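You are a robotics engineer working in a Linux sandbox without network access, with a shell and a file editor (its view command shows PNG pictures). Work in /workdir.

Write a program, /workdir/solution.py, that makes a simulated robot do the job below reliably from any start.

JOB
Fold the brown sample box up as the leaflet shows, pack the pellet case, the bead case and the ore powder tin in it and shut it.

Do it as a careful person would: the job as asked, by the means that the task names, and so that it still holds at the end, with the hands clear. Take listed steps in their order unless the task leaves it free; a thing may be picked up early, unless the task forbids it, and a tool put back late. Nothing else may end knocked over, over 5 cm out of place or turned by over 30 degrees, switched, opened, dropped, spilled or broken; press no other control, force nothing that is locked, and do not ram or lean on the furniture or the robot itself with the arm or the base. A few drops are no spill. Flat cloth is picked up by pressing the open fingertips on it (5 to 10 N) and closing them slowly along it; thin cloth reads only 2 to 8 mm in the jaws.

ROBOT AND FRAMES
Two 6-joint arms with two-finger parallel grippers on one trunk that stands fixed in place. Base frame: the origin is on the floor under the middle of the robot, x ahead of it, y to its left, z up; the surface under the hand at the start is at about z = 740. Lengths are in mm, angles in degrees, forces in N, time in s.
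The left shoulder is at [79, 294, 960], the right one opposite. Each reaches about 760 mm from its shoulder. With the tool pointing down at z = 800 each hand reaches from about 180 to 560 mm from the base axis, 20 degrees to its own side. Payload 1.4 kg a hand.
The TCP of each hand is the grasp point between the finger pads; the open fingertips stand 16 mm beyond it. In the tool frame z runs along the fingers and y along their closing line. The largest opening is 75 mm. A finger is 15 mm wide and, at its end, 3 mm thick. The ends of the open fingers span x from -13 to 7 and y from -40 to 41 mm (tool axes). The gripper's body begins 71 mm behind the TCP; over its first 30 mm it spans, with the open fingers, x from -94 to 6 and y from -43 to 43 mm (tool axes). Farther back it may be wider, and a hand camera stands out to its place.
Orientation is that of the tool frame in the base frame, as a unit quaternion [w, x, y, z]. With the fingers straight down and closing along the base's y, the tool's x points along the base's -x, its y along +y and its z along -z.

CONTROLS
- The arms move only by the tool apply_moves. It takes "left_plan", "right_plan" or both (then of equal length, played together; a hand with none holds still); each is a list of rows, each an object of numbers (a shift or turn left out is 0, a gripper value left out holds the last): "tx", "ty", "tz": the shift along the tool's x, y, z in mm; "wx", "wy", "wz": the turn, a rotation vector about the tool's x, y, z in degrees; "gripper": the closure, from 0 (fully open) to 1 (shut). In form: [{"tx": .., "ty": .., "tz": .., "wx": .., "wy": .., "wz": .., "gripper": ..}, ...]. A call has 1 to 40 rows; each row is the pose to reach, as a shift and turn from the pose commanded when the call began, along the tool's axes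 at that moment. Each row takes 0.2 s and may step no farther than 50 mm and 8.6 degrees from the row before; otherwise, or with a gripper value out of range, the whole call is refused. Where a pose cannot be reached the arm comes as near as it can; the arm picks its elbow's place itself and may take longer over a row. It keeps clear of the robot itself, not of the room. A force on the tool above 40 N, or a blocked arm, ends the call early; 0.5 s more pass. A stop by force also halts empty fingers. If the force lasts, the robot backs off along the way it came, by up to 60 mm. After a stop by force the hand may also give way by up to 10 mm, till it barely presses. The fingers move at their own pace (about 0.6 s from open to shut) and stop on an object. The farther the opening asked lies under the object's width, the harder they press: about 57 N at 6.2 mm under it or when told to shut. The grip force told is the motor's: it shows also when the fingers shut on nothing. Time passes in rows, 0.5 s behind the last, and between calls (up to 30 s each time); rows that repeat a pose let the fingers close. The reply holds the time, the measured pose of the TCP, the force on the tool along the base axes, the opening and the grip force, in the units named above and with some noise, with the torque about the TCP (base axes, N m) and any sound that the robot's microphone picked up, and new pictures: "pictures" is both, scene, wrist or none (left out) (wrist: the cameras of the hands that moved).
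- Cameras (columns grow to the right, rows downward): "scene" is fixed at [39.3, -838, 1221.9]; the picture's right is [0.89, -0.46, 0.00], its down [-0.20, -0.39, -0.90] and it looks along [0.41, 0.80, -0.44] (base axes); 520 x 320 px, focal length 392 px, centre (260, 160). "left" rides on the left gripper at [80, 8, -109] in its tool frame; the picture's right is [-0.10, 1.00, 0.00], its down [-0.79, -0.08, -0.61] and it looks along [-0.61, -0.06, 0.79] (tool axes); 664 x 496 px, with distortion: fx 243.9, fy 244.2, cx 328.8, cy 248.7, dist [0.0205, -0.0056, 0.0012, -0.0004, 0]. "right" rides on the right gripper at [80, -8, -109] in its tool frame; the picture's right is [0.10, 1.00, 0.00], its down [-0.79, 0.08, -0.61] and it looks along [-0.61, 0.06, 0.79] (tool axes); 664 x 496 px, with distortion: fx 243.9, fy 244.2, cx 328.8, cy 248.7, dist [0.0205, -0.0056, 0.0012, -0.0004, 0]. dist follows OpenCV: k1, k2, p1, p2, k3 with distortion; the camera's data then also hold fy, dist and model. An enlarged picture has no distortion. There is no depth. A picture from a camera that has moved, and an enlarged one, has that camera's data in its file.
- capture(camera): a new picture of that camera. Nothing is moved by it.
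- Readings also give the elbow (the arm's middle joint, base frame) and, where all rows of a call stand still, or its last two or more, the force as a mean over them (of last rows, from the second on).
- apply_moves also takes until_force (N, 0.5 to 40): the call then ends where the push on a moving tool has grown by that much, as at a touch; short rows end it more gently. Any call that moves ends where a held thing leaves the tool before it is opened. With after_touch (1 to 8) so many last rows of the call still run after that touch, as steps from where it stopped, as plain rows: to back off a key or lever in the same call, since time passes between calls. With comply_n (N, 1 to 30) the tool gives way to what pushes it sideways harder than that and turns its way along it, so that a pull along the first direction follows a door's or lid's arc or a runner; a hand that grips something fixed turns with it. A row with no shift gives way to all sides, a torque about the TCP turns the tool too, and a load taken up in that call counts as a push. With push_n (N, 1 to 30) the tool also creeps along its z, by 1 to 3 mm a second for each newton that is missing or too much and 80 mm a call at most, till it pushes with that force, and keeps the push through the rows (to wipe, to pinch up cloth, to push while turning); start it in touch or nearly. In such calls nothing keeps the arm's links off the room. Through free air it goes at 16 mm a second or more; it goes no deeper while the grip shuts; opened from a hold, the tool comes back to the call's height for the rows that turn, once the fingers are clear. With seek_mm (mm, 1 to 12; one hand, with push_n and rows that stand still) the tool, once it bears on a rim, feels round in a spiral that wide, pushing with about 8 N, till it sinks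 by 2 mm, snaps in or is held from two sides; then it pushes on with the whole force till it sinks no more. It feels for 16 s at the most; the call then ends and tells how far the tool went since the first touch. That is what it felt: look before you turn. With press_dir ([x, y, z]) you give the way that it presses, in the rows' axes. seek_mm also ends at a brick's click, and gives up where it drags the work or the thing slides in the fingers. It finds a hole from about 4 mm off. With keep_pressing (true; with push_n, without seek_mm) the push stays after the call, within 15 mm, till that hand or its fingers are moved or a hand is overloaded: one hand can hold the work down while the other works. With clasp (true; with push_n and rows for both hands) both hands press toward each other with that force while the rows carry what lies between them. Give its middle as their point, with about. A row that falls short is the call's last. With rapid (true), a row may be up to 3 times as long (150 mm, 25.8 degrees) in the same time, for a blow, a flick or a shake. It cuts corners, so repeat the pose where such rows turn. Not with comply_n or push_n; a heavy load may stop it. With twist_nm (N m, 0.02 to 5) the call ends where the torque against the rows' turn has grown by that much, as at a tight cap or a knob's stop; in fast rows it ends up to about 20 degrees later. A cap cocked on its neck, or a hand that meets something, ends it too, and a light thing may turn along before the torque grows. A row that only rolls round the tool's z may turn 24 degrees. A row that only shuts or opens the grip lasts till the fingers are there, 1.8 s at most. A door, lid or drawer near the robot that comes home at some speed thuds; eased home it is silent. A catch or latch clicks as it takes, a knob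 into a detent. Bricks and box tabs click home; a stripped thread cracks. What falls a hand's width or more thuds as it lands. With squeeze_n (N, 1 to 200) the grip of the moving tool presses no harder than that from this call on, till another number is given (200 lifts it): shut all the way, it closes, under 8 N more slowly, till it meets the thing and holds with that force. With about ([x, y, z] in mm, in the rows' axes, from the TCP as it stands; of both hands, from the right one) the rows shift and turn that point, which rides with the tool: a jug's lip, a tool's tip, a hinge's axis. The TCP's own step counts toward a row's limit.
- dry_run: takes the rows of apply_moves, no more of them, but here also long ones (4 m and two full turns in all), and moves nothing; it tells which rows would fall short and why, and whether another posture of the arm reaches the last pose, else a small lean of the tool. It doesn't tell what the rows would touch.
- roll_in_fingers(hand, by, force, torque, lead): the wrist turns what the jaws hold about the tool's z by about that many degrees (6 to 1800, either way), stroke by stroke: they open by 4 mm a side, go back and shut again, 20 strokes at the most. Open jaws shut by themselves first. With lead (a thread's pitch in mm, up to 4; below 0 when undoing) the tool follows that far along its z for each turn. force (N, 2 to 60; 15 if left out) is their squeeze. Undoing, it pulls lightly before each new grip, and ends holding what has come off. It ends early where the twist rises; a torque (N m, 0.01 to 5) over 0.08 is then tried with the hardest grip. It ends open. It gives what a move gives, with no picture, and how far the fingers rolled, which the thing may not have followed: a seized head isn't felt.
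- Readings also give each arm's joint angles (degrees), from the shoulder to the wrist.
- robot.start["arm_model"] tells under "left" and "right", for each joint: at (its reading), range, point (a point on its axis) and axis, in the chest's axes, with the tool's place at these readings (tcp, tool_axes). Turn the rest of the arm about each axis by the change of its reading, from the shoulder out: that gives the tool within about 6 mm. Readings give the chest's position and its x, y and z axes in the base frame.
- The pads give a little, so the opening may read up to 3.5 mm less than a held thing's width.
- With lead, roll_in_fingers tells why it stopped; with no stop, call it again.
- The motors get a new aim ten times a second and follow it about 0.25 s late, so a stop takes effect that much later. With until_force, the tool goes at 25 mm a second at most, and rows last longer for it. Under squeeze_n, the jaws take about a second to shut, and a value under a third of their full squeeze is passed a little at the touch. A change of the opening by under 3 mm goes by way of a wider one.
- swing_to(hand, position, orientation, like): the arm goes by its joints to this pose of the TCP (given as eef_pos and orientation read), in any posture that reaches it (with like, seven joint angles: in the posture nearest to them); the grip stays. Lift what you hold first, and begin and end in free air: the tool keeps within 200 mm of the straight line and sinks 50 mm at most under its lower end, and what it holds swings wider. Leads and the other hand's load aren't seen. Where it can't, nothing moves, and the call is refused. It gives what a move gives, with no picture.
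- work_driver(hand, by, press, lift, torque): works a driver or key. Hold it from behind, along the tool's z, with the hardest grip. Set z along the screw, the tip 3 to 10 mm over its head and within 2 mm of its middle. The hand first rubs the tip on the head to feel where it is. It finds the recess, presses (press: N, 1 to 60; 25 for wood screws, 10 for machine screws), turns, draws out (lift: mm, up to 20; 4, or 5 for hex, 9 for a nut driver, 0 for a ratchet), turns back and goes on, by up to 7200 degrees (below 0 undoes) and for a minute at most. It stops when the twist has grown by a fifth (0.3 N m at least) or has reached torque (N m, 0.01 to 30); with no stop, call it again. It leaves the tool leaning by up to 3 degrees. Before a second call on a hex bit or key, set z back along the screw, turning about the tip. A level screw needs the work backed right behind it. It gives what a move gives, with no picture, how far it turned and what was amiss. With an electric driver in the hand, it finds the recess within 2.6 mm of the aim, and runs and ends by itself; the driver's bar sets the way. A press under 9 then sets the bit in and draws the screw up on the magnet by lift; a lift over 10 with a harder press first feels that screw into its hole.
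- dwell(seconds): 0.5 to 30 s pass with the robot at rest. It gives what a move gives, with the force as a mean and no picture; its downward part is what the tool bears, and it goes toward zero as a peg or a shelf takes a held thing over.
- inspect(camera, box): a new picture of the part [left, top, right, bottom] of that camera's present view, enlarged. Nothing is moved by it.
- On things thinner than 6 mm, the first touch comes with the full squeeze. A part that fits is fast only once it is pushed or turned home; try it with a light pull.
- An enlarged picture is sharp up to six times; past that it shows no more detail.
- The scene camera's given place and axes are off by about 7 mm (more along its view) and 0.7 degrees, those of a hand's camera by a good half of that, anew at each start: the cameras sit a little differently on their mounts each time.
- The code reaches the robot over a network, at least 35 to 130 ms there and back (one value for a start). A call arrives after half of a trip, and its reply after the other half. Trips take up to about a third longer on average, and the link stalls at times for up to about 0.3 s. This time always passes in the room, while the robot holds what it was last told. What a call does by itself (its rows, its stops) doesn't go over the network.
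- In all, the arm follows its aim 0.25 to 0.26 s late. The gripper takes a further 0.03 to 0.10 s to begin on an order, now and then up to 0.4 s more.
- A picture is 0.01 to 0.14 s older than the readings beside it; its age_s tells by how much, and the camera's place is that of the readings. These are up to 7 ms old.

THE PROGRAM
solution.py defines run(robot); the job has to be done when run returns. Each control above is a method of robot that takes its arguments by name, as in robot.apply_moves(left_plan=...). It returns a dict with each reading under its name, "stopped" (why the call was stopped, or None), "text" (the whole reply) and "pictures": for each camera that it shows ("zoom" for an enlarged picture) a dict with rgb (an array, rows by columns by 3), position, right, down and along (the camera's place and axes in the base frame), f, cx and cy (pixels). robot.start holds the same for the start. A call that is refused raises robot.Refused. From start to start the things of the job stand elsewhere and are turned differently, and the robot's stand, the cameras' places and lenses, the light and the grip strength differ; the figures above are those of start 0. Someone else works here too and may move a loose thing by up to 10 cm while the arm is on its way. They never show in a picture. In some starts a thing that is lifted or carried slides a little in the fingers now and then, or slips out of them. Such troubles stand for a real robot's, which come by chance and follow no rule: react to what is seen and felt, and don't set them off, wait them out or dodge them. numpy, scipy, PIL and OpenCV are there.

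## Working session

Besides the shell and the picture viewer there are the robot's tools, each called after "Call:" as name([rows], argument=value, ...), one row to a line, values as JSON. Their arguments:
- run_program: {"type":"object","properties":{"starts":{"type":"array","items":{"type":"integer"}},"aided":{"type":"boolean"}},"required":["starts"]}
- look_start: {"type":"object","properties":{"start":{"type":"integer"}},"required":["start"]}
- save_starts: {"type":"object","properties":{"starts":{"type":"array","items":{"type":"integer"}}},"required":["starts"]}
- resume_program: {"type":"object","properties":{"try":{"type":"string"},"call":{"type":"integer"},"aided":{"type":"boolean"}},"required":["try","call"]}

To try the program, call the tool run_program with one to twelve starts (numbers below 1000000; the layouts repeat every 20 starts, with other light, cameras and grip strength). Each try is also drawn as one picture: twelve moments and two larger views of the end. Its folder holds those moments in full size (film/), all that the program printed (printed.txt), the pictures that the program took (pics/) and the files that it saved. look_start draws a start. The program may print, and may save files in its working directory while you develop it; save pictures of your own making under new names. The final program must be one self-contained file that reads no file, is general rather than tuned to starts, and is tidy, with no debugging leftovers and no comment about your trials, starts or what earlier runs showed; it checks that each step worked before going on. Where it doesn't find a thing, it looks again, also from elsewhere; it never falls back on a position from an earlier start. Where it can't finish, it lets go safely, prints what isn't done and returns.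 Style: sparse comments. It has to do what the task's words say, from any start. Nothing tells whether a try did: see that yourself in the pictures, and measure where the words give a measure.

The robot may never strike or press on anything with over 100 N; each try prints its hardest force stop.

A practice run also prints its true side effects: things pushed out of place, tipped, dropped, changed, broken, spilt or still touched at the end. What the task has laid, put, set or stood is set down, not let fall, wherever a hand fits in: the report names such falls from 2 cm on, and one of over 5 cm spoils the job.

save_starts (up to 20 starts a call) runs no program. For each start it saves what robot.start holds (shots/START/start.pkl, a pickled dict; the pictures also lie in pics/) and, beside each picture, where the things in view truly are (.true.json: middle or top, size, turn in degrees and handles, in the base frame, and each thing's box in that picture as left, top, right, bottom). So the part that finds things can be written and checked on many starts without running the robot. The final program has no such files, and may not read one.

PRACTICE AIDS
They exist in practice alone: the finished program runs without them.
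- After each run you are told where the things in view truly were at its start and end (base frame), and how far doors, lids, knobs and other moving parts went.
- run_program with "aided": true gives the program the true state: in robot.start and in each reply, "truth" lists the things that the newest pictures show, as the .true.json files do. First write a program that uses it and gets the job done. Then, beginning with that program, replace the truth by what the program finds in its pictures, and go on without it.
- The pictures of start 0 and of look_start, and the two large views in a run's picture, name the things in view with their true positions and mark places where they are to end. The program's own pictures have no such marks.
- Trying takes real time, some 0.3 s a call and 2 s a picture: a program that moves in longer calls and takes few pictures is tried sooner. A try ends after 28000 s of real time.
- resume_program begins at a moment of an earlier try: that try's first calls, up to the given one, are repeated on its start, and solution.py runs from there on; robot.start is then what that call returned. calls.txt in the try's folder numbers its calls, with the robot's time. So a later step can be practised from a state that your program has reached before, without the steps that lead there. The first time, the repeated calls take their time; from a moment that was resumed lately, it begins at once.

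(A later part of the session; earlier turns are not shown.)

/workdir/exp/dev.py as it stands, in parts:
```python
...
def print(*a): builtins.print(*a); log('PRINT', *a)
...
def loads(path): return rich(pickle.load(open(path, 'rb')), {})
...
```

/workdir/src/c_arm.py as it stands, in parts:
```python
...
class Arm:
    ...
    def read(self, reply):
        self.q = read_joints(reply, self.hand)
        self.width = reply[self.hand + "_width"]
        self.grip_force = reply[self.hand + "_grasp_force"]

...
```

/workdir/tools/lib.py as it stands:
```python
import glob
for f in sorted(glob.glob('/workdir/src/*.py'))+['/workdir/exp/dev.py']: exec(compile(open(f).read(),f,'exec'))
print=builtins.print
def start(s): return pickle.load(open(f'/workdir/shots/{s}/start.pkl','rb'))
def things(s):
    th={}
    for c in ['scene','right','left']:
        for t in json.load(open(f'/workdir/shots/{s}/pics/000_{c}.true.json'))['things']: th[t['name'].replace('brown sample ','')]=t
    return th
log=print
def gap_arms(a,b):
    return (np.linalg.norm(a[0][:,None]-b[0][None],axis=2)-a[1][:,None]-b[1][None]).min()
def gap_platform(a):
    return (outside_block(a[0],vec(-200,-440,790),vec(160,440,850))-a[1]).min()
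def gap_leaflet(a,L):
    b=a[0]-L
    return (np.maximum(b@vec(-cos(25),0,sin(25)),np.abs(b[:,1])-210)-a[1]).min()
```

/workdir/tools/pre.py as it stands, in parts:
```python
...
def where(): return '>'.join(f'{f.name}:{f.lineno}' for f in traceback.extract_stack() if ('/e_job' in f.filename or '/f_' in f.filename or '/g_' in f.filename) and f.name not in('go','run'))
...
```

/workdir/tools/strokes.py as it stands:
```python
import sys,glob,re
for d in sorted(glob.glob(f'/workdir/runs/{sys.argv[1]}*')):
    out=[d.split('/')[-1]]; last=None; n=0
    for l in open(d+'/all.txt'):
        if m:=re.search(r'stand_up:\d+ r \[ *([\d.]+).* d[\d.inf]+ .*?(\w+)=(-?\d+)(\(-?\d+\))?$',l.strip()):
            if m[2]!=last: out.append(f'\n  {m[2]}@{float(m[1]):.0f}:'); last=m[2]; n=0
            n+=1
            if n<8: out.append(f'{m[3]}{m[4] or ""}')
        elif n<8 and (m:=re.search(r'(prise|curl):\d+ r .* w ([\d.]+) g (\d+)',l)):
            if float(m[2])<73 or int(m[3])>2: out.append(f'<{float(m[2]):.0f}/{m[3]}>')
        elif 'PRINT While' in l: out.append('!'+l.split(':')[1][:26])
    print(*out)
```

Call:
run_program(starts=[11,4,6,1,12,7], aided=true)

```text
start 11: the program ran to its end; ended at 483 s after 258 calls; force stops 0; side effects: none; picture: runs/062_start11/film.png
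truly, at the start (base frame, mm): brown sample box middle [459.0, -218.0, 741.0], turned 171.0 degrees; pellet case middle [523.0, 84.0, 749.0], turned 148.0 degrees; brown sample box inside top [458.0, -220.0, 743.0], turned 171.0 degrees; bead case middle [426.0, 79.0, 749.0], turned 69.0 degrees; ore powder tin middle [346.0, 37.0, 749.0], turned -6.0 degrees; brown sample box right side middle [349.0, -202.0, 741.0], turned to -0.0 degrees (shut 90.0, open 0.0); brown sample box right back ear middle [332.0, -316.0, 741.0], turned to 0.0 degrees (shut 90.0, open 0.0); brown sample box right front ear middle [367.0, -88.0, 741.0], turned to -0.0 degrees (shut 90.0, open 0.0); brown sample box inner wall middle [485.0, -45.0, 741.0], turned to -0.0 degrees (shut 90.0, open 0.0); brown sample box back wall middle [441.0, -333.0, 741.0], turned to -0.0 degrees (shut 90.0, open 0.0); brown sample box wall top middle [480.0, -74.0, 741.0], turned to -0.0 degrees (shut 90.0, open 0.0); brown sample box front wall middle [476.0, -104.0, 741.0], turned to -0.0 degrees (shut 90.0, open 0.0); brown sample box right lid wing middle [325.0, -431.0, 741.0], turned to 0.0 degrees (shut 90.0, open 0.0); brown sample box lid middle [425.0, -442.0, 741.0], turned to -0.0 degrees (shut 90.0, open 0.0); brown sample box left side middle [568.0, -235.0, 741.0], turned to -0.0 degrees (shut 90.0, open 0.0); brown sample box left back ear middle [551.0, -349.0, 741.0], turned to 0.0 degrees (shut 90.0, open 0.0)
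truly, at the end (base frame, mm): brown sample box middle [421.0, -94.0, 741.0], turned -180.0 degrees; pellet case middle [539.0, 104.0, 749.0], turned 150.0 degrees; brown sample box inside top [421.0, -95.0, 743.0], turned -180.0 degrees; bead case middle [581.0, 163.0, 749.0], turned 100.0 degrees; brown sample box right lid wing middle [335.0, -324.0, 761.0], turned to 72.0 degrees (shut 90.0, open 0.0); brown sample box lid middle [421.0, -320.0, 742.0], turned to -0.1 degrees (shut 90.0, open 0.0); brown sample box right back ear middle [328.0, -209.0, 766.0], turned to -0.5 degrees (shut 90.0, open 0.0); brown sample box lid flap middle [421.0, -410.0, 763.0], turned to 72.6 degrees (shut 90.0, open 0.0); brown sample box back wall middle [421.0, -210.0, 742.0], turned to 0.0 degrees (shut 90.0, open 0.0); brown sample box left lid wing middle [507.0, -323.0, 761.0], turned to 72.6 degrees (shut 90.0, open 0.0); brown sample box inner wall middle [420.0, 81.0, 742.0], turned to 0.2 degrees (shut 90.0, open 0.0); brown sample box right front ear middle [327.0, 21.0, 766.0], turned to -0.0 degrees (shut 90.0, open 0.0); brown sample box left back ear middle [514.0, -209.0, 766.0], turned to -0.9 degrees (shut 90.0, open 0.0); brown sample box right side middle [328.0, -94.0, 767.0], turned to 70.0 degrees (shut 90.0, open 0.0); brown sample box front wall middle [421.0, 22.0, 742.0], turned to 0.3 degrees (shut 90.0, open 0.0); brown sample box left front ear middle [514.0, 21.0, 766.0], turned to -0.8 degrees (shut 90.0, open 0.0)
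truly, parts that move: brown sample box right side turns from 90 (shut) to 0 (open) degrees: -0 at the start, -0 to 129.5 on the way, 70 at the end; brown sample box right back ear turns from 90 (shut) to 0 (open) degrees: 0 at the start, -0.6 to 0.1 on the way, -0.5 at the end; brown sample box right front ear turns from 90 (shut) to 0 (open) degrees: -0 at the start, -0 to 0.2 on the way, -0 at the end; brown sample box inner wall turns from 90 (shut) to 0 (open) degrees: -0 at the start, -0 to 0.3 on the way, 0.2 at the end; brown sample box back wall turns from 90 (shut) to 0 (open) degrees: -0 at the start, -0.1 to 0.2 on the way, 0 at the end; brown sample box wall top turns from 90 (shut) to 0 (open) degrees: -0 at the start, -0.2 to -0 on the way, -0.1 at the end; brown sample box front wall turns from 90 (shut) to 0 (open) degrees: -0 at the start, -0 to 0.3 on the way, 0.3 at the end; brown sample box right lid wing turns from 90 (shut) to 0 (open) degrees: 0 at the start, 0 to 133.3 on the way, 72 at the end
While making room: the left hand does not hold the bead case.
The box is folded, packed and shut.

start 4: the program ran to its end; ended at 131 s after 74 calls; force stops 0; side effects: sample box is still touched; sample box left side is still touched; picture: runs/062_start4/film.png
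truly, at the start (base frame, mm): brown sample box middle [467.0, -110.0, 741.0], turned 153.0 degrees; pellet case middle [496.0, 194.0, 749.0], turned 154.0 degrees; brown sample box inside top [466.0, -111.0, 743.0], turned 153.0 degrees; bead case middle [734.0, 203.0, 749.0], turned 132.0 degrees; ore powder tin middle [593.0, 114.0, 749.0], turned -98.0 degrees; brown sample box right back ear middle [316.0, -163.0, 741.0], turned to 0.0 degrees (shut 90.0, open 0.0); brown sample box right side middle [368.0, -60.0, 741.0], turned to -0.0 degrees (shut 90.0, open 0.0); brown sample box back wall middle [415.0, -213.0, 741.0], turned to -0.0 degrees (shut 90.0, open 0.0); brown sample box right lid wing middle [274.0, -270.0, 741.0], turned to 0.0 degrees (shut 90.0, open 0.0); brown sample box right front ear middle [419.0, 43.0, 741.0], turned to -0.0 degrees (shut 90.0, open 0.0); brown sample box lid middle [366.0, -312.0, 741.0], turned to -0.0 degrees (shut 90.0, open 0.0); brown sample box front wall middle [519.0, -6.0, 741.0], turned to -0.0 degrees (shut 90.0, open 0.0); brown sample box wall top middle [532.0, 21.0, 741.0], turned to -0.0 degrees (shut 90.0, open 0.0); brown sample box left back ear middle [514.0, -262.0, 741.0], turned to 0.0 degrees (shut 90.0, open 0.0); brown sample box left side middle [566.0, -159.0, 741.0], turned to -0.0 degrees (shut 90.0, open 0.0); brown sample box inner wall middle [545.0, 47.0, 741.0], turned to -0.0 degrees (shut 90.0, open 0.0)
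truly, at the end (base frame, mm): brown sample box middle [407.0, -135.0, 741.0], turned 179.0 degrees; pellet case middle [496.0, 194.0, 749.0], turned 154.0 degrees; brown sample box inside top [407.0, -137.0, 743.0], turned 179.0 degrees; bead case middle [734.0, 203.0, 749.0], turned 132.0 degrees; ore powder tin middle [593.0, 114.0, 749.0], turned -98.0 degrees; brown sample box left side middle [518.0, -138.0, 742.0], turned to 0.3 degrees (shut 90.0, open 0.0); brown sample box left front ear middle [520.0, -23.0, 742.0], turned to 0.0 degrees (shut 90.0, open 0.0); brown sample box left back ear middle [515.0, -253.0, 742.0], turned to 0.1 degrees (shut 90.0, open 0.0); brown sample box front wall middle [410.0, -20.0, 742.0], turned to 0.1 degrees (shut 90.0, open 0.0); brown sample box back wall middle [404.0, -251.0, 741.0], turned to 0.0 degrees (shut 90.0, open 0.0); brown sample box wall top middle [411.0, 10.0, 742.0], turned to -0.1 degrees (shut 90.0, open 0.0); brown sample box inner wall middle [411.0, 40.0, 742.0], turned to 0.2 degrees (shut 90.0, open 0.0); sample box leaflet middle [727.0, -130.0, 885.0], turned -90.0 degrees; brown sample box right side middle [296.0, -132.0, 742.0], turned to 0.0 degrees (shut 90.0, open 0.0); brown sample box left lid wing middle [501.0, -368.0, 742.0], turned to 0.3 degrees (shut 90.0, open 0.0); brown sample box right front ear middle [299.0, -17.0, 742.0], turned to 0.0 degrees (shut 90.0, open 0.0)
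truly, parts that move: brown sample box right back ear turns from 90 (shut) to 0 (open) degrees: 0 at the start, 0 to 0 on the way, 0 at the end; brown sample box right side turns from 90 (shut) to 0 (open) degrees: -0 at the start, -0 to -0 on the way, 0 at the end; brown sample box back wall turns from 90 (shut) to 0 (open) degrees: -0 at the start, -0 to -0 on the way, 0 at the end; brown sample box right lid wing turns from 90 (shut) to 0 (open) degrees: 0 at the start, 0 to 0.1 on the way, 0.1 at the end; brown sample box right front ear turns from 90 (shut) to 0 (open) degrees: -0 at the start, -0 to -0 on the way, 0 at the end; brown sample box lid turns from 90 (shut) to 0 (open) degrees: -0 at the start, -0 to -0 on the way, 0 at the end; brown sample box front wall turns from 90 (shut) to 0 (open) degrees: -0 at the start, -0 to 0.1 on the way, 0.1 at the end; brown sample box wall top turns from 90 (shut) to 0 (open) degrees: -0 at the start, -0.2 to -0 on the way, -0.1 at the end
solution.py:1073: RuntimeWarning: invalid value encountered in arcsin
  lead = np.degrees(np.arcsin(np.minimum(bite / (length - climbed), 1)))
  r = _umath_linalg.det(a, signature=signature)

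start 6: the program ran to its end; ended at 436 s after 235 calls; force stops 0; side effects: none; picture: runs/062_start6/film.png
truly, at the start (base frame, mm): brown sample box middle [279.0, -68.0, 741.0], turned -175.0 degrees; pellet case middle [395.0, 170.0, 749.0], turned -29.0 degrees; brown sample box inside top [279.0, -69.0, 743.0], turned -175.0 degrees; bead case middle [547.0, 154.0, 749.0], turned -131.0 degrees; ore powder tin middle [256.0, 234.0, 749.0], turned -133.0 degrees; brown sample box front wall middle [268.0, 48.0, 741.0], turned to -0.0 degrees (shut 90.0, open 0.0); brown sample box wall top middle [265.0, 77.0, 741.0], turned to -0.0 degrees (shut 90.0, open 0.0); brown sample box right side middle [168.0, -78.0, 741.0], turned to -0.0 degrees (shut 90.0, open 0.0); brown sample box left side middle [389.0, -58.0, 741.0], turned to -0.0 degrees (shut 90.0, open 0.0); brown sample box right front ear middle [158.0, 37.0, 741.0], turned to -0.0 degrees (shut 90.0, open 0.0); brown sample box inner wall middle [263.0, 107.0, 741.0], turned to -0.0 degrees (shut 90.0, open 0.0); brown sample box left front ear middle [378.0, 57.0, 741.0], turned to -0.0 degrees (shut 90.0, open 0.0); brown sample box back wall middle [289.0, -183.0, 741.0], turned to -0.0 degrees (shut 90.0, open 0.0); brown sample box right back ear middle [179.0, -192.0, 741.0], turned to 0.0 degrees (shut 90.0, open 0.0); brown sample box left back ear middle [399.0, -172.0, 741.0], turned to 0.0 degrees (shut 90.0, open 0.0); sample box leaflet middle [577.0, -130.0, 885.0], turned -90.0 degrees
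truly, at the end (base frame, mm): brown sample box middle [399.0, -101.0, 741.0], turned 179.0 degrees; pellet case middle [395.0, 170.0, 749.0], turned -29.0 degrees; brown sample box inside top [399.0, -102.0, 743.0], turned 179.0 degrees; bead case middle [547.0, 154.0, 749.0], turned -131.0 degrees; ore powder tin middle [256.0, 234.0, 749.0], turned -133.0 degrees; brown sample box right lid wing middle [310.0, -330.0, 761.0], turned to 71.2 degrees (shut 90.0, open 0.0); brown sample box lid middle [396.0, -327.0, 742.0], turned to -0.1 degrees (shut 90.0, open 0.0); brown sample box right back ear middle [305.0, -215.0, 767.0], turned to -0.8 degrees (shut 90.0, open 0.0); brown sample box lid flap middle [395.0, -418.0, 762.0], turned to 72.0 degrees (shut 90.0, open 0.0); brown sample box back wall middle [397.0, -216.0, 742.0], turned to 0.1 degrees (shut 90.0, open 0.0); brown sample box left lid wing middle [482.0, -331.0, 761.0], turned to 72.3 degrees (shut 90.0, open 0.0); brown sample box inner wall middle [400.0, 74.0, 742.0], turned to 0.2 degrees (shut 90.0, open 0.0); brown sample box wall top middle [400.0, 45.0, 742.0], turned to -0.1 degrees (shut 90.0, open 0.0); brown sample box left back ear middle [490.0, -217.0, 766.0], turned to -0.8 degrees (shut 90.0, open 0.0); brown sample box right front ear middle [307.0, 15.0, 767.0], turned to -0.8 degrees (shut 90.0, open 0.0); brown sample box right side middle [306.0, -100.0, 767.0], turned to 71.7 degrees (shut 90.0, open 0.0)
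truly, parts that move: brown sample box front wall turns from 90 (shut) to 0 (open) degrees: -0 at the start, -0 to 0.3 on the way, -0 at the end; brown sample box wall top turns from 90 (shut) to 0 (open) degrees: -0 at the start, -0.3 to -0 on the way, -0.1 at the end; brown sample box right side turns from 90 (shut) to 0 (open) degrees: -0 at the start, -0 to 135.2 on the way, 71.7 at the end; brown sample box left side turns from 90 (shut) to 0 (open) degrees: -0 at the start, -0 to 137.3 on the way, 71.5 at the end; brown sample box right front ear turns from 90 (shut) to 0 (open) degrees: -0 at the start, -0.9 to 0.3 on the way, -0.8 at the end; brown sample box inner wall turns from 90 (shut) to 0 (open) degrees: -0 at the start, -0 to 0.3 on the way, 0.2 at the end; brown sample box left front ear turns from 90 (shut) to 0 (open) degrees: -0 at the start, -1.7 to -0 on the way, -0.8 at the end; brown sample box back wall turns from 90 (shut) to 0 (open) degrees: -0 at the start, -0.1 to 0.1 on the way, 0.1 at the end
The box is folded, packed and shut.

start 1: the program ran to its end; ended at 431 s after 228 calls; force stops 0; side effects: none; picture: runs/062_start1/film.png
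truly, at the start (base frame, mm): brown sample box middle [354.0, -124.0, 741.0], turned 173.0 degrees; pellet case middle [276.0, 170.0, 749.0], turned 78.0 degrees; brown sample box inside top [354.0, -125.0, 743.0], turned 173.0 degrees; bead case middle [338.0, 253.0, 749.0], turned -9.0 degrees; ore powder tin middle [493.0, 154.0, 749.0], turned -57.0 degrees; brown sample box right side middle [244.0, -110.0, 741.0], turned to -0.0 degrees (shut 90.0, open 0.0); brown sample box front wall middle [368.0, -9.0, 741.0], turned to -0.0 degrees (shut 90.0, open 0.0); brown sample box right front ear middle [258.0, 4.0, 741.0], turned to -0.0 degrees (shut 90.0, open 0.0); brown sample box wall top middle [372.0, 21.0, 741.0], turned to -0.0 degrees (shut 90.0, open 0.0); brown sample box back wall middle [340.0, -239.0, 741.0], turned to -0.0 degrees (shut 90.0, open 0.0); brown sample box right back ear middle [230.0, -224.0, 741.0], turned to 0.0 degrees (shut 90.0, open 0.0); brown sample box left side middle [464.0, -137.0, 741.0], turned to -0.0 degrees (shut 90.0, open 0.0); brown sample box inner wall middle [375.0, 50.0, 741.0], turned to -0.0 degrees (shut 90.0, open 0.0); sample box leaflet middle [577.0, -130.0, 885.0], turned -90.0 degrees; brown sample box left front ear middle [478.0, -23.0, 741.0], turned to -0.0 degrees (shut 90.0, open 0.0); brown sample box left back ear middle [450.0, -251.0, 741.0], turned to 0.0 degrees (shut 90.0, open 0.0)
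truly, at the end (base frame, mm): brown sample box middle [397.0, -104.0, 741.0], turned -179.0 degrees; pellet case middle [276.0, 170.0, 749.0], turned 78.0 degrees; brown sample box inside top [397.0, -106.0, 743.0], turned -179.0 degrees; bead case middle [338.0, 253.0, 749.0], turned -9.0 degrees; ore powder tin middle [493.0, 154.0, 749.0], turned -57.0 degrees; brown sample box right lid wing middle [316.0, -336.0, 761.0], turned to 71.6 degrees (shut 90.0, open 0.0); brown sample box right back ear middle [307.0, -221.0, 767.0], turned to -0.3 degrees (shut 90.0, open 0.0); brown sample box lid middle [402.0, -331.0, 742.0], turned to -0.1 degrees (shut 90.0, open 0.0); brown sample box lid flap middle [403.0, -421.0, 763.0], turned to 73.1 degrees (shut 90.0, open 0.0); brown sample box back wall middle [399.0, -220.0, 742.0], turned to 0.1 degrees (shut 90.0, open 0.0); brown sample box left lid wing middle [488.0, -332.0, 761.0], turned to 72.1 degrees (shut 90.0, open 0.0); brown sample box inner wall middle [394.0, 71.0, 742.0], turned to 0.2 degrees (shut 90.0, open 0.0); brown sample box left back ear middle [492.0, -218.0, 767.0], turned to -0.8 degrees (shut 90.0, open 0.0); brown sample box right front ear middle [302.0, 9.0, 767.0], turned to -0.0 degrees (shut 90.0, open 0.0); brown sample box right side middle [305.0, -106.0, 767.0], turned to 71.2 degrees (shut 90.0, open 0.0); brown sample box front wall middle [395.0, 11.0, 742.0], turned to 0.4 degrees (shut 90.0, open 0.0)
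truly, parts that move: brown sample box right side turns from 90 (shut) to 0 (open) degrees: -0 at the start, -0 to 133.2 on the way, 71.2 at the end; brown sample box front wall turns from 90 (shut) to 0 (open) degrees: -0 at the start, -0 to 0.4 on the way, 0.4 at the end; brown sample box right front ear turns from 90 (shut) to 0 (open) degrees: -0 at the start, -0 to 0.1 on the way, -0 at the end; brown sample box wall top turns from 90 (shut) to 0 (open) degrees: -0 at the start, -0.2 to -0 on the way, -0.2 at the end; brown sample box back wall turns from 90 (shut) to 0 (open) degrees: -0 at the start, -0.1 to 0.1 on the way, 0.1 at the end; brown sample box right back ear turns from 90 (shut) to 0 (open) degrees: 0 at the start, -0.3 to 0.2 on the way, -0.3 at the end; brown sample box left side turns from 90 (shut) to 0 (open) degrees: -0 at the start, -0 to 137.5 on the way, 72.1 at the end; brown sample box inner wall turns from 90 (shut) to 0 (open) degrees: -0 at the start, -0 to 0.3 on the way, 0.2 at the end
The box is folded, packed and shut.

start 12: the program ran to its end; ended at 403 s after 223 calls; force stops 0; side effects: none; picture: runs/062_start12/film.png
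truly, at the start (base frame, mm): brown sample box middle [419.0, -179.0, 741.0], turned 173.0 degrees; pellet case middle [314.0, 36.0, 749.0], turned -47.0 degrees; brown sample box inside top [419.0, -181.0, 743.0], turned 173.0 degrees; bead case middle [362.0, 129.0, 749.0], turned -61.0 degrees; ore powder tin middle [546.0, 137.0, 749.0], turned -141.0 degrees; brown sample box right side middle [309.0, -165.0, 741.0], turned to -0.0 degrees (shut 90.0, open 0.0); brown sample box right front ear middle [324.0, -51.0, 741.0], turned to -0.0 degrees (shut 90.0, open 0.0); brown sample box inner wall middle [441.0, -5.0, 741.0], turned to -0.0 degrees (shut 90.0, open 0.0); brown sample box wall top middle [437.0, -35.0, 741.0], turned to -0.0 degrees (shut 90.0, open 0.0); brown sample box front wall middle [433.0, -64.0, 741.0], turned to -0.0 degrees (shut 90.0, open 0.0); brown sample box right back ear middle [295.0, -279.0, 741.0], turned to 0.0 degrees (shut 90.0, open 0.0); brown sample box back wall middle [404.0, -294.0, 741.0], turned to -0.0 degrees (shut 90.0, open 0.0); brown sample box left side middle [529.0, -193.0, 741.0], turned to -0.0 degrees (shut 90.0, open 0.0); brown sample box left front ear middle [543.0, -79.0, 741.0], turned to -0.0 degrees (shut 90.0, open 0.0); brown sample box right lid wing middle [291.0, -395.0, 741.0], turned to 0.0 degrees (shut 90.0, open 0.0); clean marker middle [323.0, 450.0, 749.0], turned -90.0 degrees
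truly, at the end (base frame, mm): brown sample box middle [407.0, -98.0, 741.0], turned 179.0 degrees; pellet case middle [555.0, 58.0, 749.0], turned -23.0 degrees; brown sample box inside top [407.0, -100.0, 743.0], turned 179.0 degrees; bead case middle [309.0, 148.0, 749.0], turned -47.0 degrees; ore powder tin middle [546.0, 137.0, 749.0], turned -141.0 degrees; brown sample box right lid wing middle [317.0, -326.0, 761.0], turned to 72.5 degrees (shut 90.0, open 0.0); brown sample box lid middle [402.0, -325.0, 742.0], turned to -0.1 degrees (shut 90.0, open 0.0); brown sample box right back ear middle [312.0, -211.0, 767.0], turned to -0.4 degrees (shut 90.0, open 0.0); brown sample box lid flap middle [400.0, -415.0, 763.0], turned to 72.5 degrees (shut 90.0, open 0.0); brown sample box back wall middle [405.0, -214.0, 742.0], turned to 0.1 degrees (shut 90.0, open 0.0); brown sample box left lid wing middle [488.0, -330.0, 761.0], turned to 71.8 degrees (shut 90.0, open 0.0); brown sample box inner wall middle [411.0, 77.0, 742.0], turned to 0.2 degrees (shut 90.0, open 0.0); brown sample box left back ear middle [498.0, -216.0, 767.0], turned to -0.8 degrees (shut 90.0, open 0.0); brown sample box right front ear middle [318.0, 19.0, 767.0], turned to -0.2 degrees (shut 90.0, open 0.0); brown sample box right side middle [315.0, -96.0, 767.0], turned to 71.7 degrees (shut 90.0, open 0.0); brown sample box front wall middle [410.0, 17.0, 742.0], turned to 0.3 degrees (shut 90.0, open 0.0)
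truly, parts that move: brown sample box right side turns from 90 (shut) to 0 (open) degrees: -0 at the start, -0 to 133.9 on the way, 71.7 at the end; brown sample box right front ear turns from 90 (shut) to 0 (open) degrees: -0 at the start, -0.2 to 0.3 on the way, -0.2 at the end; brown sample box inner wall turns from 90 (shut) to 0 (open) degrees: -0 at the start, -0 to 0.2 on the way, 0.2 at the end; brown sample box wall top turns from 90 (shut) to 0 (open) degrees: -0 at the start, -0.2 to -0 on the way, -0.2 at the end; brown sample box front wall turns from 90 (shut) to 0 (open) degrees: -0 at the start, -0 to 0.3 on the way, 0.3 at the end; brown sample box right back ear turns from 90 (shut) to 0 (open) degrees: 0 at the start, -0.5 to 0.3 on the way, -0.4 at the end; brown sample box back wall turns from 90 (shut) to 0 (open) degrees: -0 at the start, -0.1 to 0.2 on the way, 0.1 at the end; brown sample box left side turns from 90 (shut) to 0 (open) degrees: -0 at the start, -0 to 137.4 on the way, 71.8 at the end
The box is folded, packed and shut.

start 7: the program ran to its end; ended at 444 s after 249 calls; force stops 0; side effects: none; picture: runs/062_start7/film.png
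truly, at the start (base frame, mm): brown sample box middle [357.0, -219.0, 741.0], turned -175.0 degrees; pellet case middle [331.0, 34.0, 749.0], turned 32.0 degrees; brown sample box inside top [357.0, -221.0, 743.0], turned -175.0 degrees; bead case middle [441.0, 82.0, 749.0], turned -150.0 degrees; ore powder tin middle [549.0, 0.0, 749.0], turned -123.0 degrees; brown sample box back wall middle [366.0, -334.0, 741.0], turned to -0.0 degrees (shut 90.0, open 0.0); brown sample box left side middle [467.0, -210.0, 741.0], turned to -0.0 degrees (shut 90.0, open 0.0); brown sample box right side middle [246.0, -228.0, 741.0], turned to 0.0 degrees (shut 90.0, open 0.0); brown sample box left back ear middle [476.0, -324.0, 741.0], turned to 0.0 degrees (shut 90.0, open 0.0); brown sample box front wall middle [347.0, -104.0, 741.0], turned to -0.0 degrees (shut 90.0, open 0.0); brown sample box right back ear middle [256.0, -343.0, 741.0], turned to 0.0 degrees (shut 90.0, open 0.0); brown sample box wall top middle [345.0, -74.0, 741.0], turned to -0.0 degrees (shut 90.0, open 0.0); sample box leaflet middle [625.0, -278.0, 885.0], turned -89.0 degrees; brown sample box left front ear middle [457.0, -95.0, 741.0], turned to -0.0 degrees (shut 90.0, open 0.0); brown sample box right front ear middle [237.0, -113.0, 741.0], turned to -0.0 degrees (shut 90.0, open 0.0); brown sample box lid middle [376.0, -444.0, 741.0], turned to 0.0 degrees (shut 90.0, open 0.0)
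truly, at the end (base frame, mm): brown sample box middle [419.0, -97.0, 742.0], turned 180.0 degrees; pellet case middle [523.0, 119.0, 749.0], turned 70.0 degrees; brown sample box inside top [419.0, -99.0, 743.0], turned 180.0 degrees; bead case middle [572.0, 83.0, 749.0], turned 156.0 degrees; ore powder tin middle [578.0, -11.0, 749.0], turned -102.0 degrees; brown sample box right lid wing middle [334.0, -326.0, 762.0], turned to 76.5 degrees (shut 90.0, open 0.0); brown sample box lid middle [419.0, -323.0, 741.0], turned to -0.0 degrees (shut 90.0, open 0.0); brown sample box right back ear middle [326.0, -212.0, 767.0], turned to -0.6 degrees (shut 90.0, open 0.0); brown sample box lid flap middle [418.0, -414.0, 763.0], turned to 72.4 degrees (shut 90.0, open 0.0); brown sample box back wall middle [419.0, -213.0, 741.0], turned to 0.0 degrees (shut 90.0, open 0.0); brown sample box left lid wing middle [505.0, -327.0, 761.0], turned to 71.4 degrees (shut 90.0, open 0.0); brown sample box inner wall middle [420.0, 78.0, 742.0], turned to 0.3 degrees (shut 90.0, open 0.0); brown sample box right front ear middle [327.0, 18.0, 767.0], turned to -0.7 degrees (shut 90.0, open 0.0); brown sample box left back ear middle [512.0, -212.0, 766.0], turned to -0.8 degrees (shut 90.0, open 0.0); brown sample box right side middle [327.0, -97.0, 767.0], turned to 71.7 degrees (shut 90.0, open 0.0); brown sample box front wall middle [420.0, 19.0, 742.0], turned to 0.0 degrees (shut 90.0, open 0.0)
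truly, parts that move: brown sample box back wall turns from 90 (shut) to 0 (open) degrees: -0 at the start, -0.1 to 0.2 on the way, 0 at the end; brown sample box left side turns from 90 (shut) to 0 (open) degrees: -0 at the start, -0 to 136.9 on the way, 70.9 at the end; brown sample box right side turns from 90 (shut) to 0 (open) degrees: 0 at the start, 0 to 138.9 on the way, 71.7 at the end; brown sample box left back ear turns from 90 (shut) to 0 (open) degrees: 0 at the start, -1.5 to 0 on the way, -0.8 at the end; brown sample box front wall turns from 90 (shut) to 0 (open) degrees: -0 at the start, -0 to 0.4 on the way, 0 at the end; brown sample box right back ear turns from 90 (shut) to 0 (open) degrees: 0 at the start, -3.5 to 0.1 on the way, -0.6 at the end; brown sample box wall top turns from 90 (shut) to 0 (open) degrees: -0 at the start, -0.2 to -0 on the way, -0.1 at the end; brown sample box left front ear turns from 90 (shut) to 0 (open) degrees: -0 at the start, -1.5 to 0.2 on the way, -0.8 at the end
The box is folded, packed and shut.
```

```bash
cd /workdir; python3 tools/strokes.py 062
```

```text
062_start1 <51/9> <49/13> <54/8> <47/12> <46/7> <2/59> <2/59> <51/4> <48/10> <52/7> <48/8> <46/7> <2/59> <2/59> <46/5> <41/10> <48/5> <40/8> <34/11> <2/59> <2/59> <48/8> <23/0> <45/10> <41/11> <50/7> <39/7> <36/8> <2/59> <2/59> <44/9> <12/0> <45/8> <5/0> <45/9> <40/10> <44/5> <39/9> <35/8> <2/59> <2/59>
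062_start11 ! the left hand does not ho <54/6> <49/13> <56/6> <47/7> <46/8> <2/55> <2/55> <53/8> <48/11> <50/3> <47/8> <46/9> <2/55> <2/55> <46/5> <31/0> <48/5> <40/8> <32/8> <2/55> <2/55> <47/5> <0/42> <47/6> <41/9> <51/5> <39/13> <36/8> <2/55> <2/55> <44/10> <18/0> <44/5> <40/8> <42/5> <37/8> <30/7> <2/55> <2/55>
062_start12 <53/4> <49/13> <58/6> <47/10> <46/8> <2/52> <2/52> <52/7> <48/8> <51/7> <46/10> <42/7> <2/52> <2/52> <44/0> <40/12> <46/4> <39/8> <36/8> <2/53> <2/52> <47/9> <10/0> <48/6> <20/0> <44/4> <40/7> <41/3> <36/10> <33/12> <2/52> <2/52> <45/12> <42/9> <45/10> <39/10> <37/7> <2/52> <2/52>
062_start4 <54/5>
062_start6 <51/6> <48/9> <56/5> <48/7> <46/10> <2/56> <2/56> <52/0> <49/9> <52/8> <47/10> <40/7> <2/56> <2/56> <46/7> <41/12> <47/6> <39/11> <37/7> <2/56> <2/56> <48/6> <6/0> <48/8> <41/14> <48/4> <40/9> <38/9> <2/56> <2/56> <41/7> <2/0> <45/15> <18/0> <45/10> <32/0> <42/12> <40/8> <34/7> <2/56> <2/56>
062_start7 <54/2> <49/9> <57/4> <47/9> <47/9> <2/51> <2/51> <51/5> <49/8> <51/10> <47/10> <45/8> <5/52> <2/50> <46/3> <41/8> <44/4> <40/10> <36/11> <2/51> <2/51> <47/9> <0/30> <45/9> <41/12> <48/4> <38/11> <37/9> <2/51> <2/51> <44/12> <41/9> <42/13> <39/8> <37/7> <5/51> <2/50>
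```

```bash
cd /workdir; sed -i 's/stand_up:\\d+ r/measure:\\d+ r/' tools/strokes.py; python3 tools/strokes.py 062 | grep -E "W@|start"; grep -E " (prise|straddle|measure):" runs/062_start6/all.txt | tail -42 | head -34 | cut -d' ' -f1,3- | sed 's/  */ /g' | cut -c1-120
```

```text
062_start1 
  FW@358: 1(0) <48/8> <23/0> 5(6) <45/10> <41/11> 19(20) <50/7> <39/7> <36/8> <2/59> <2/59> 72(73) 
  NW@387: 2(1) <44/9> <12/0> 4(4) <45/8> <5/0> 4(5) <45/9> <40/10> 21(22) <44/5> <39/9> <35/8> <2/59> <2/59> 71(72)
062_start11 ! the left hand does not ho 
  FW@404: -0(1) <47/5> <0/42> 4(4) <47/6> <41/9> 18(20) <51/5> <39/13> <36/8> <2/55> <2/55> 73(73) 
  NW@405: 2(1) <44/10> <18/0> 10(11) <44/5> <40/8> 24(25) <42/5> <37/8> <30/7> <2/55> <2/55> 71(72)
062_start12 
  FW@393: 1(1) <47/9> <10/0> 4(3) <48/6> <20/0> 12(12) <44/4> <40/7> 26(25) <41/3> <36/10> <33/12> <2/52> <2/52> 72(72) 
  NW@401: 2(1) <45/12> <42/9> 17(18) <45/10> <39/10> <37/7> <2/52> <2/52> 71(72)
062_start4 
062_start6 
  FW@352: 0(1) <48/6> <6/0> 6(6) <48/8> <41/14> 19(19) <48/4> <40/9> <38/9> <2/56> <2/56> 73(73) 
  NW@383: 2(1) <41/7> <2/0> 2(0) <45/15> <18/0> 6(5) <45/10> <32/0> 19(19) <42/12> <40/8> <34/7> <2/56> <2/56> 70(71)
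062_start7 
  FW@375: 3(1) <47/9> <0/30> 8(8) <45/9> <41/12> 20(22) <48/4> <38/11> <37/9> <2/51> <2/51> 72(72) 
  NW@396: 3(1) <44/12> <41/9> 17(17) <42/13> <39/8> <37/7> <5/51> <2/50> 76(76)
#180 prise:1081 r [ 89.1 -240.4 15.4] e [-5.5 0.6 -1.8] r1 F [ 1. -1. -10.] w 39.6 g 9 ft [-2. 1. 16.]
#181 prise:1086 r [ 88.1 -240.8 17.8] e [-6.2 0.2 -3.2] r1 F [-2. -0. -6.] w 38.0 g 9 ft [ 3. -0. 5.]
#182 prise:1089 r [ 52.3 -242.9 21.1] e [-4.8 -1.9 -1.9] r1 F [-1. 0. -5.] w 2.0 g 56 ft [ 1. -2. 8.]
#183 prise:1090 r [ 81.5 -243. 31.3] e [-2.2 -2. -0.5] r1 F [-1. 1. -5.] w 2.0 g 56 ft [-4. -0. 1.]
#184 prise:1091 r [ 99.6 -239.4 69.3] e [-1. 1.6 -0.7] r0 F [ 0. -1. -0.] w 74.0 g 0 ft [ 3. 0. -0.]
#185 measure:1106 r [ 104.5 -241.1 71.3] e [-1.1 -0.1 -0.7] r0 F [-0. -0. 0.] w 74.0 g 0 ft [-2. 0. 0.]
#187 measure:1107 r [341.9 -98.7 -2.6] e [-8.1 2.3 0.4] s0.84 d1.6 FW=73(73)
#197 measure:1106 r [-106.4 -239.8 71.6] e [-0.8 1.2 -0.4] r0 F [ 0. -1. -2.] w 73.8 g 0 ft [2. 2. 0.]
#199 measure:1107 r [383.4 -98.9 -1.2] e [-10.6 2.1 -0.2] s0.84 d1.5 NW=2(1)
#200 straddle:1056 r [-106.5 -240.9 9.3] e [-3.8 0.1 -2. ] r1 F [ 0. -1. -4.] w 58.9 g 0 ft [-0. -0. 1.]
#201 straddle:1057 r [-111.1 -241.2 1.2] e [-8.3 -0.2 0.1] r1 F [ 2. -2. -9.] w 58.7 g 0 ft [-3. 1. 11.]
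#202 prise:1078 r [-101. -239.6 1.5] e [-2.3 1.4 0.1] r1 F [ 2. -2. -17.] w 41.0 g 7 ft [-1. -0. 12.]
#203 prise:1081 r [ -84.1 -241.5 4.2] e [ 11.4 -0.5 -13.9] r3 F [ 0. 1. -6.] w 2.3 g 0 ft [-1. -1. 4.]
#204 prise:1084 r [-107.9 -241.4 70.2] e [-2.3 -0.4 0.2] r0 F [ 0. -0. 1.] w 74.2 g 0 ft [ 4. -0. -1.]
#205 measure:1106 r [-108.7 -241.5 71.9] e [-3.1 -0.5 -0.1] r0 F [-0. 1. 6.] w 74.2 g 0 ft [-2. -1. -1.]
#207 measure:1107 r [385.8 -98. -0.5] e [-10.2 2. 0.5] s0.83 d1.5 NW=2(0)
#208 straddle:1056 r [-104.1 -240.4 9.3] e [-1.4 0.6 -2. ] r1 F [ 1. -1. -4.] w 58.1 g 0 ft [0. 0. 2.]
#209 straddle:1057 r [-108. -240.8 1. ] e [-5.3 0.2 -0.1] r1 F [ 1. -2. -8.] w 58.0 g 0 ft [-2. 1. 8.]
#210 prise:1078 r [-101.7 -239.8 0.7] e [-2.9 1.2 -0.7] r1 F [ 1. -1. -14.] w 45.2 g 15 ft [-4. 1. 16.]
#211 prise:1081 r [ -87.7 -240.5 8.8] e [ 7.8 0.5 -9.3] r2 F [ 0. 0. -7.] w 18.4 g 0 ft [-0. 0. 4.]
#212 prise:1084 r [-106. -241.1 70.5] e [-0.4 -0.1 0.5] r0 F [ 0. -0. -0.] w 73.8 g 0 ft [ 2. -2. -2.]
#213 measure:1106 r [-106.9 -241.4 72.9] e [-1.3 -0.4 0.9] r0 F [-0. 1. 3.] w 73.8 g 0 ft [-2. 0. -1.]
#215 measure:1107 r [386.5 -97.3 -0.2] e [-9.5 1.7 -0.2] s0.84 d1.5 NW=6(5)
#216 straddle:1056 r [-105.5 -240.9 9.7] e [-2.8 0.1 -1.5] r1 F [ 1. -1. -4.] w 58.9 g 0 ft [-1. -0. 1.]
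#217 straddle:1057 r [-108.9 -241.4 1. ] e [-6.3 -0.4 -0.1] r1 F [ 1. -1. -6.] w 58.9 g 0 ft [-3. -0. 8.]
#218 prise:1078 r [-101.1 -240. 1.2] e [-2.4 1. -0.2] r1 F [ 2. -1. -15.] w 44.6 g 10 ft [-5. 1. 14.]
#219 prise:1081 r [ -90. -239.5 13.1] e [ 5.4 1.5 -4.9] r2 F [-0. -0. -8.] w 32.2 g 0 ft [ 1. -1. 6.]
#220 prise:1084 r [-107.6 -241.6 69.9] e [-2. -0.6 -0.1] r0 F [0. 0. 1.] w 74.5 g 0 ft [ 1. 1. -1.]
#221 measure:1106 r [-108.7 -241.3 71.7] e [-3.1 -0.3 -0.3] r0 F [-0. 1. 5.] w 74.5 g 0 ft [ 0. 0. -2.]
#223 measure:1107 r [387.1 -96. 0.4] e [-9.9 3. 0.4] s0.83 d1.5 NW=19(19)
#224 straddle:1056 r [-106. -240.9 9.9] e [-4.4 0.1 -2.6] r0 F [ 0. -1. -1.] w 57.8 g 0 ft [ 2. -0. 3.]
#225 straddle:1057 r [-108. -241.6 2. ] e [-6.4 -0.6 -0.4] r1 F [ 1. -1. -4.] w 56.0 g 0 ft [-4. 0. 9.]
#226 prise:1078 r [-100.5 -240.3 1.9] e [-2.9 0.7 -0.6] r1 F [ 1. -1. -13.] w 42.1 g 12 ft [-4. 0. 15.]
#227 prise:1081 r [ -93.3 -241.1 16. ] e [ 1.2 -0.1 -1.3] r1 F [ 1. 0. -8.] w 39.6 g 8 ft [-5. 0. 9.]
```

```bash
cd /workdir && cat > tools/t34.py <<'EOF'
exec(open('/workdir/tools/vlib.py').read())
np.set_printoptions(precision=2)
for d in sorted(glob.glob('/workdir/runs/062*'))+['/workdir/runs/056_start20']:
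    S={}
    for f in glob.glob(d+'/state_*.pkl'):
        a=loads(f).arms['right']
        if not a.way.force.any(): S[tuple(a.sent)]=(a.sent-a.q,a.heading)
    lag,h=np.array(list(S.values())).transpose(1,0,2)
    up=[np.median(lag[h[:,j]>.99,j]) for j in range(6)]; dn=[np.median(lag[h[:,j]<-.99,j]) for j in range(6)]
    res=np.where(h>0,lag-up,lag-dn)
    print(d[-8:],len(S),'f',(np.array(up)-dn)/2,'b',(np.array(up)+dn)/2,'sd',res.std(0))
EOF
python3 tools/t34.py 2>/dev/null; for s in 1 11 12 6 7; do grep -E "straddle:1057" runs/062_start$s/all.txt | sed -E 's/.*r \[ *([-0-9.]+) +([-0-9.]+).*e \[ *([-0-9.]+) +([-0-9.]+) +([-0-9.]+) *\].*/\1 \2 \3 \4/' | awk '{printf "%s ", ($2<-300)? -$4 : ($1>0? $3 : -$3)}'; echo; done
```

```text
2_start1 26 f [0.27 0.62 0.47 0.43 0.21 0.32] b [-0.04  0.06 -0.03 -0.11  0.02 -0.11] sd [0.13 0.33 0.21 0.2  0.16 0.23]
_start11 25 f [0.29 0.75 0.39 0.35 0.22 0.42] b [ 0.05  0.11 -0.13 -0.08  0.03 -0.02] sd [0.13 0.35 0.33 0.22 0.12 0.21]
_start12 23 f [0.17 0.75 0.51 0.35 0.2  0.29] b [-0.07  0.05 -0.1   0.11  0.1  -0.07] sd [0.12 0.38 0.33 0.29 0.16 0.21]
2_start4 6 f [0.19 0.83 0.43 0.41 0.19 0.35] b [ 0.06  0.2  -0.13 -0.1   0.03 -0.07] sd [0.07 0.28 0.27 0.26 0.19 0.23]
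2_start6 26 f [0.22 0.68 0.54 0.31 0.29 0.33] b [ 0.    0.13 -0.1  -0.03  0.11 -0.06] sd [0.15 0.3  0.26 0.21 0.17 0.21]
2_start7 24 f [0.28 0.67 0.41 0.44 0.35 0.38] b [-0.    0.1  -0.15 -0.16  0.02 -0.09] sd [0.14 0.36 0.23 0.27 0.22 0.21]
_start20 49 f [0.25 0.71 0.35 0.19 0.27 0.4 ] b [ 0.19 -0.23 -0.48  0.86  0.75  0.21] sd [0.16 0.32 0.31 0.43 0.35 0.3 ]
-2.6 -2.2 2.3 2.8 -1.6 -2.5 -2.9 -2.1 -4. 6.4 6.3 5.9 4.8 
-2. -2.8 2.9 3.1 -1.2 -1.6 -2.7 -4.3 -4.5 5.7 5.7 6.8 
-1.9 -3.1 3.8 3.7 -1.9 -1.6 -0.6 -6. -5.4 -2.8 3.6 3.5 
-2.3 -3.1 3.5 2.6 -0.4 -0.7 -4.2 -2.9 -3.1 8.3 5.3 6.3 6.4 
-1.2 -3.9 3.4 3.9 -1.3 0.3 -2.6 -2.7 -3.7 5.8 6 
```

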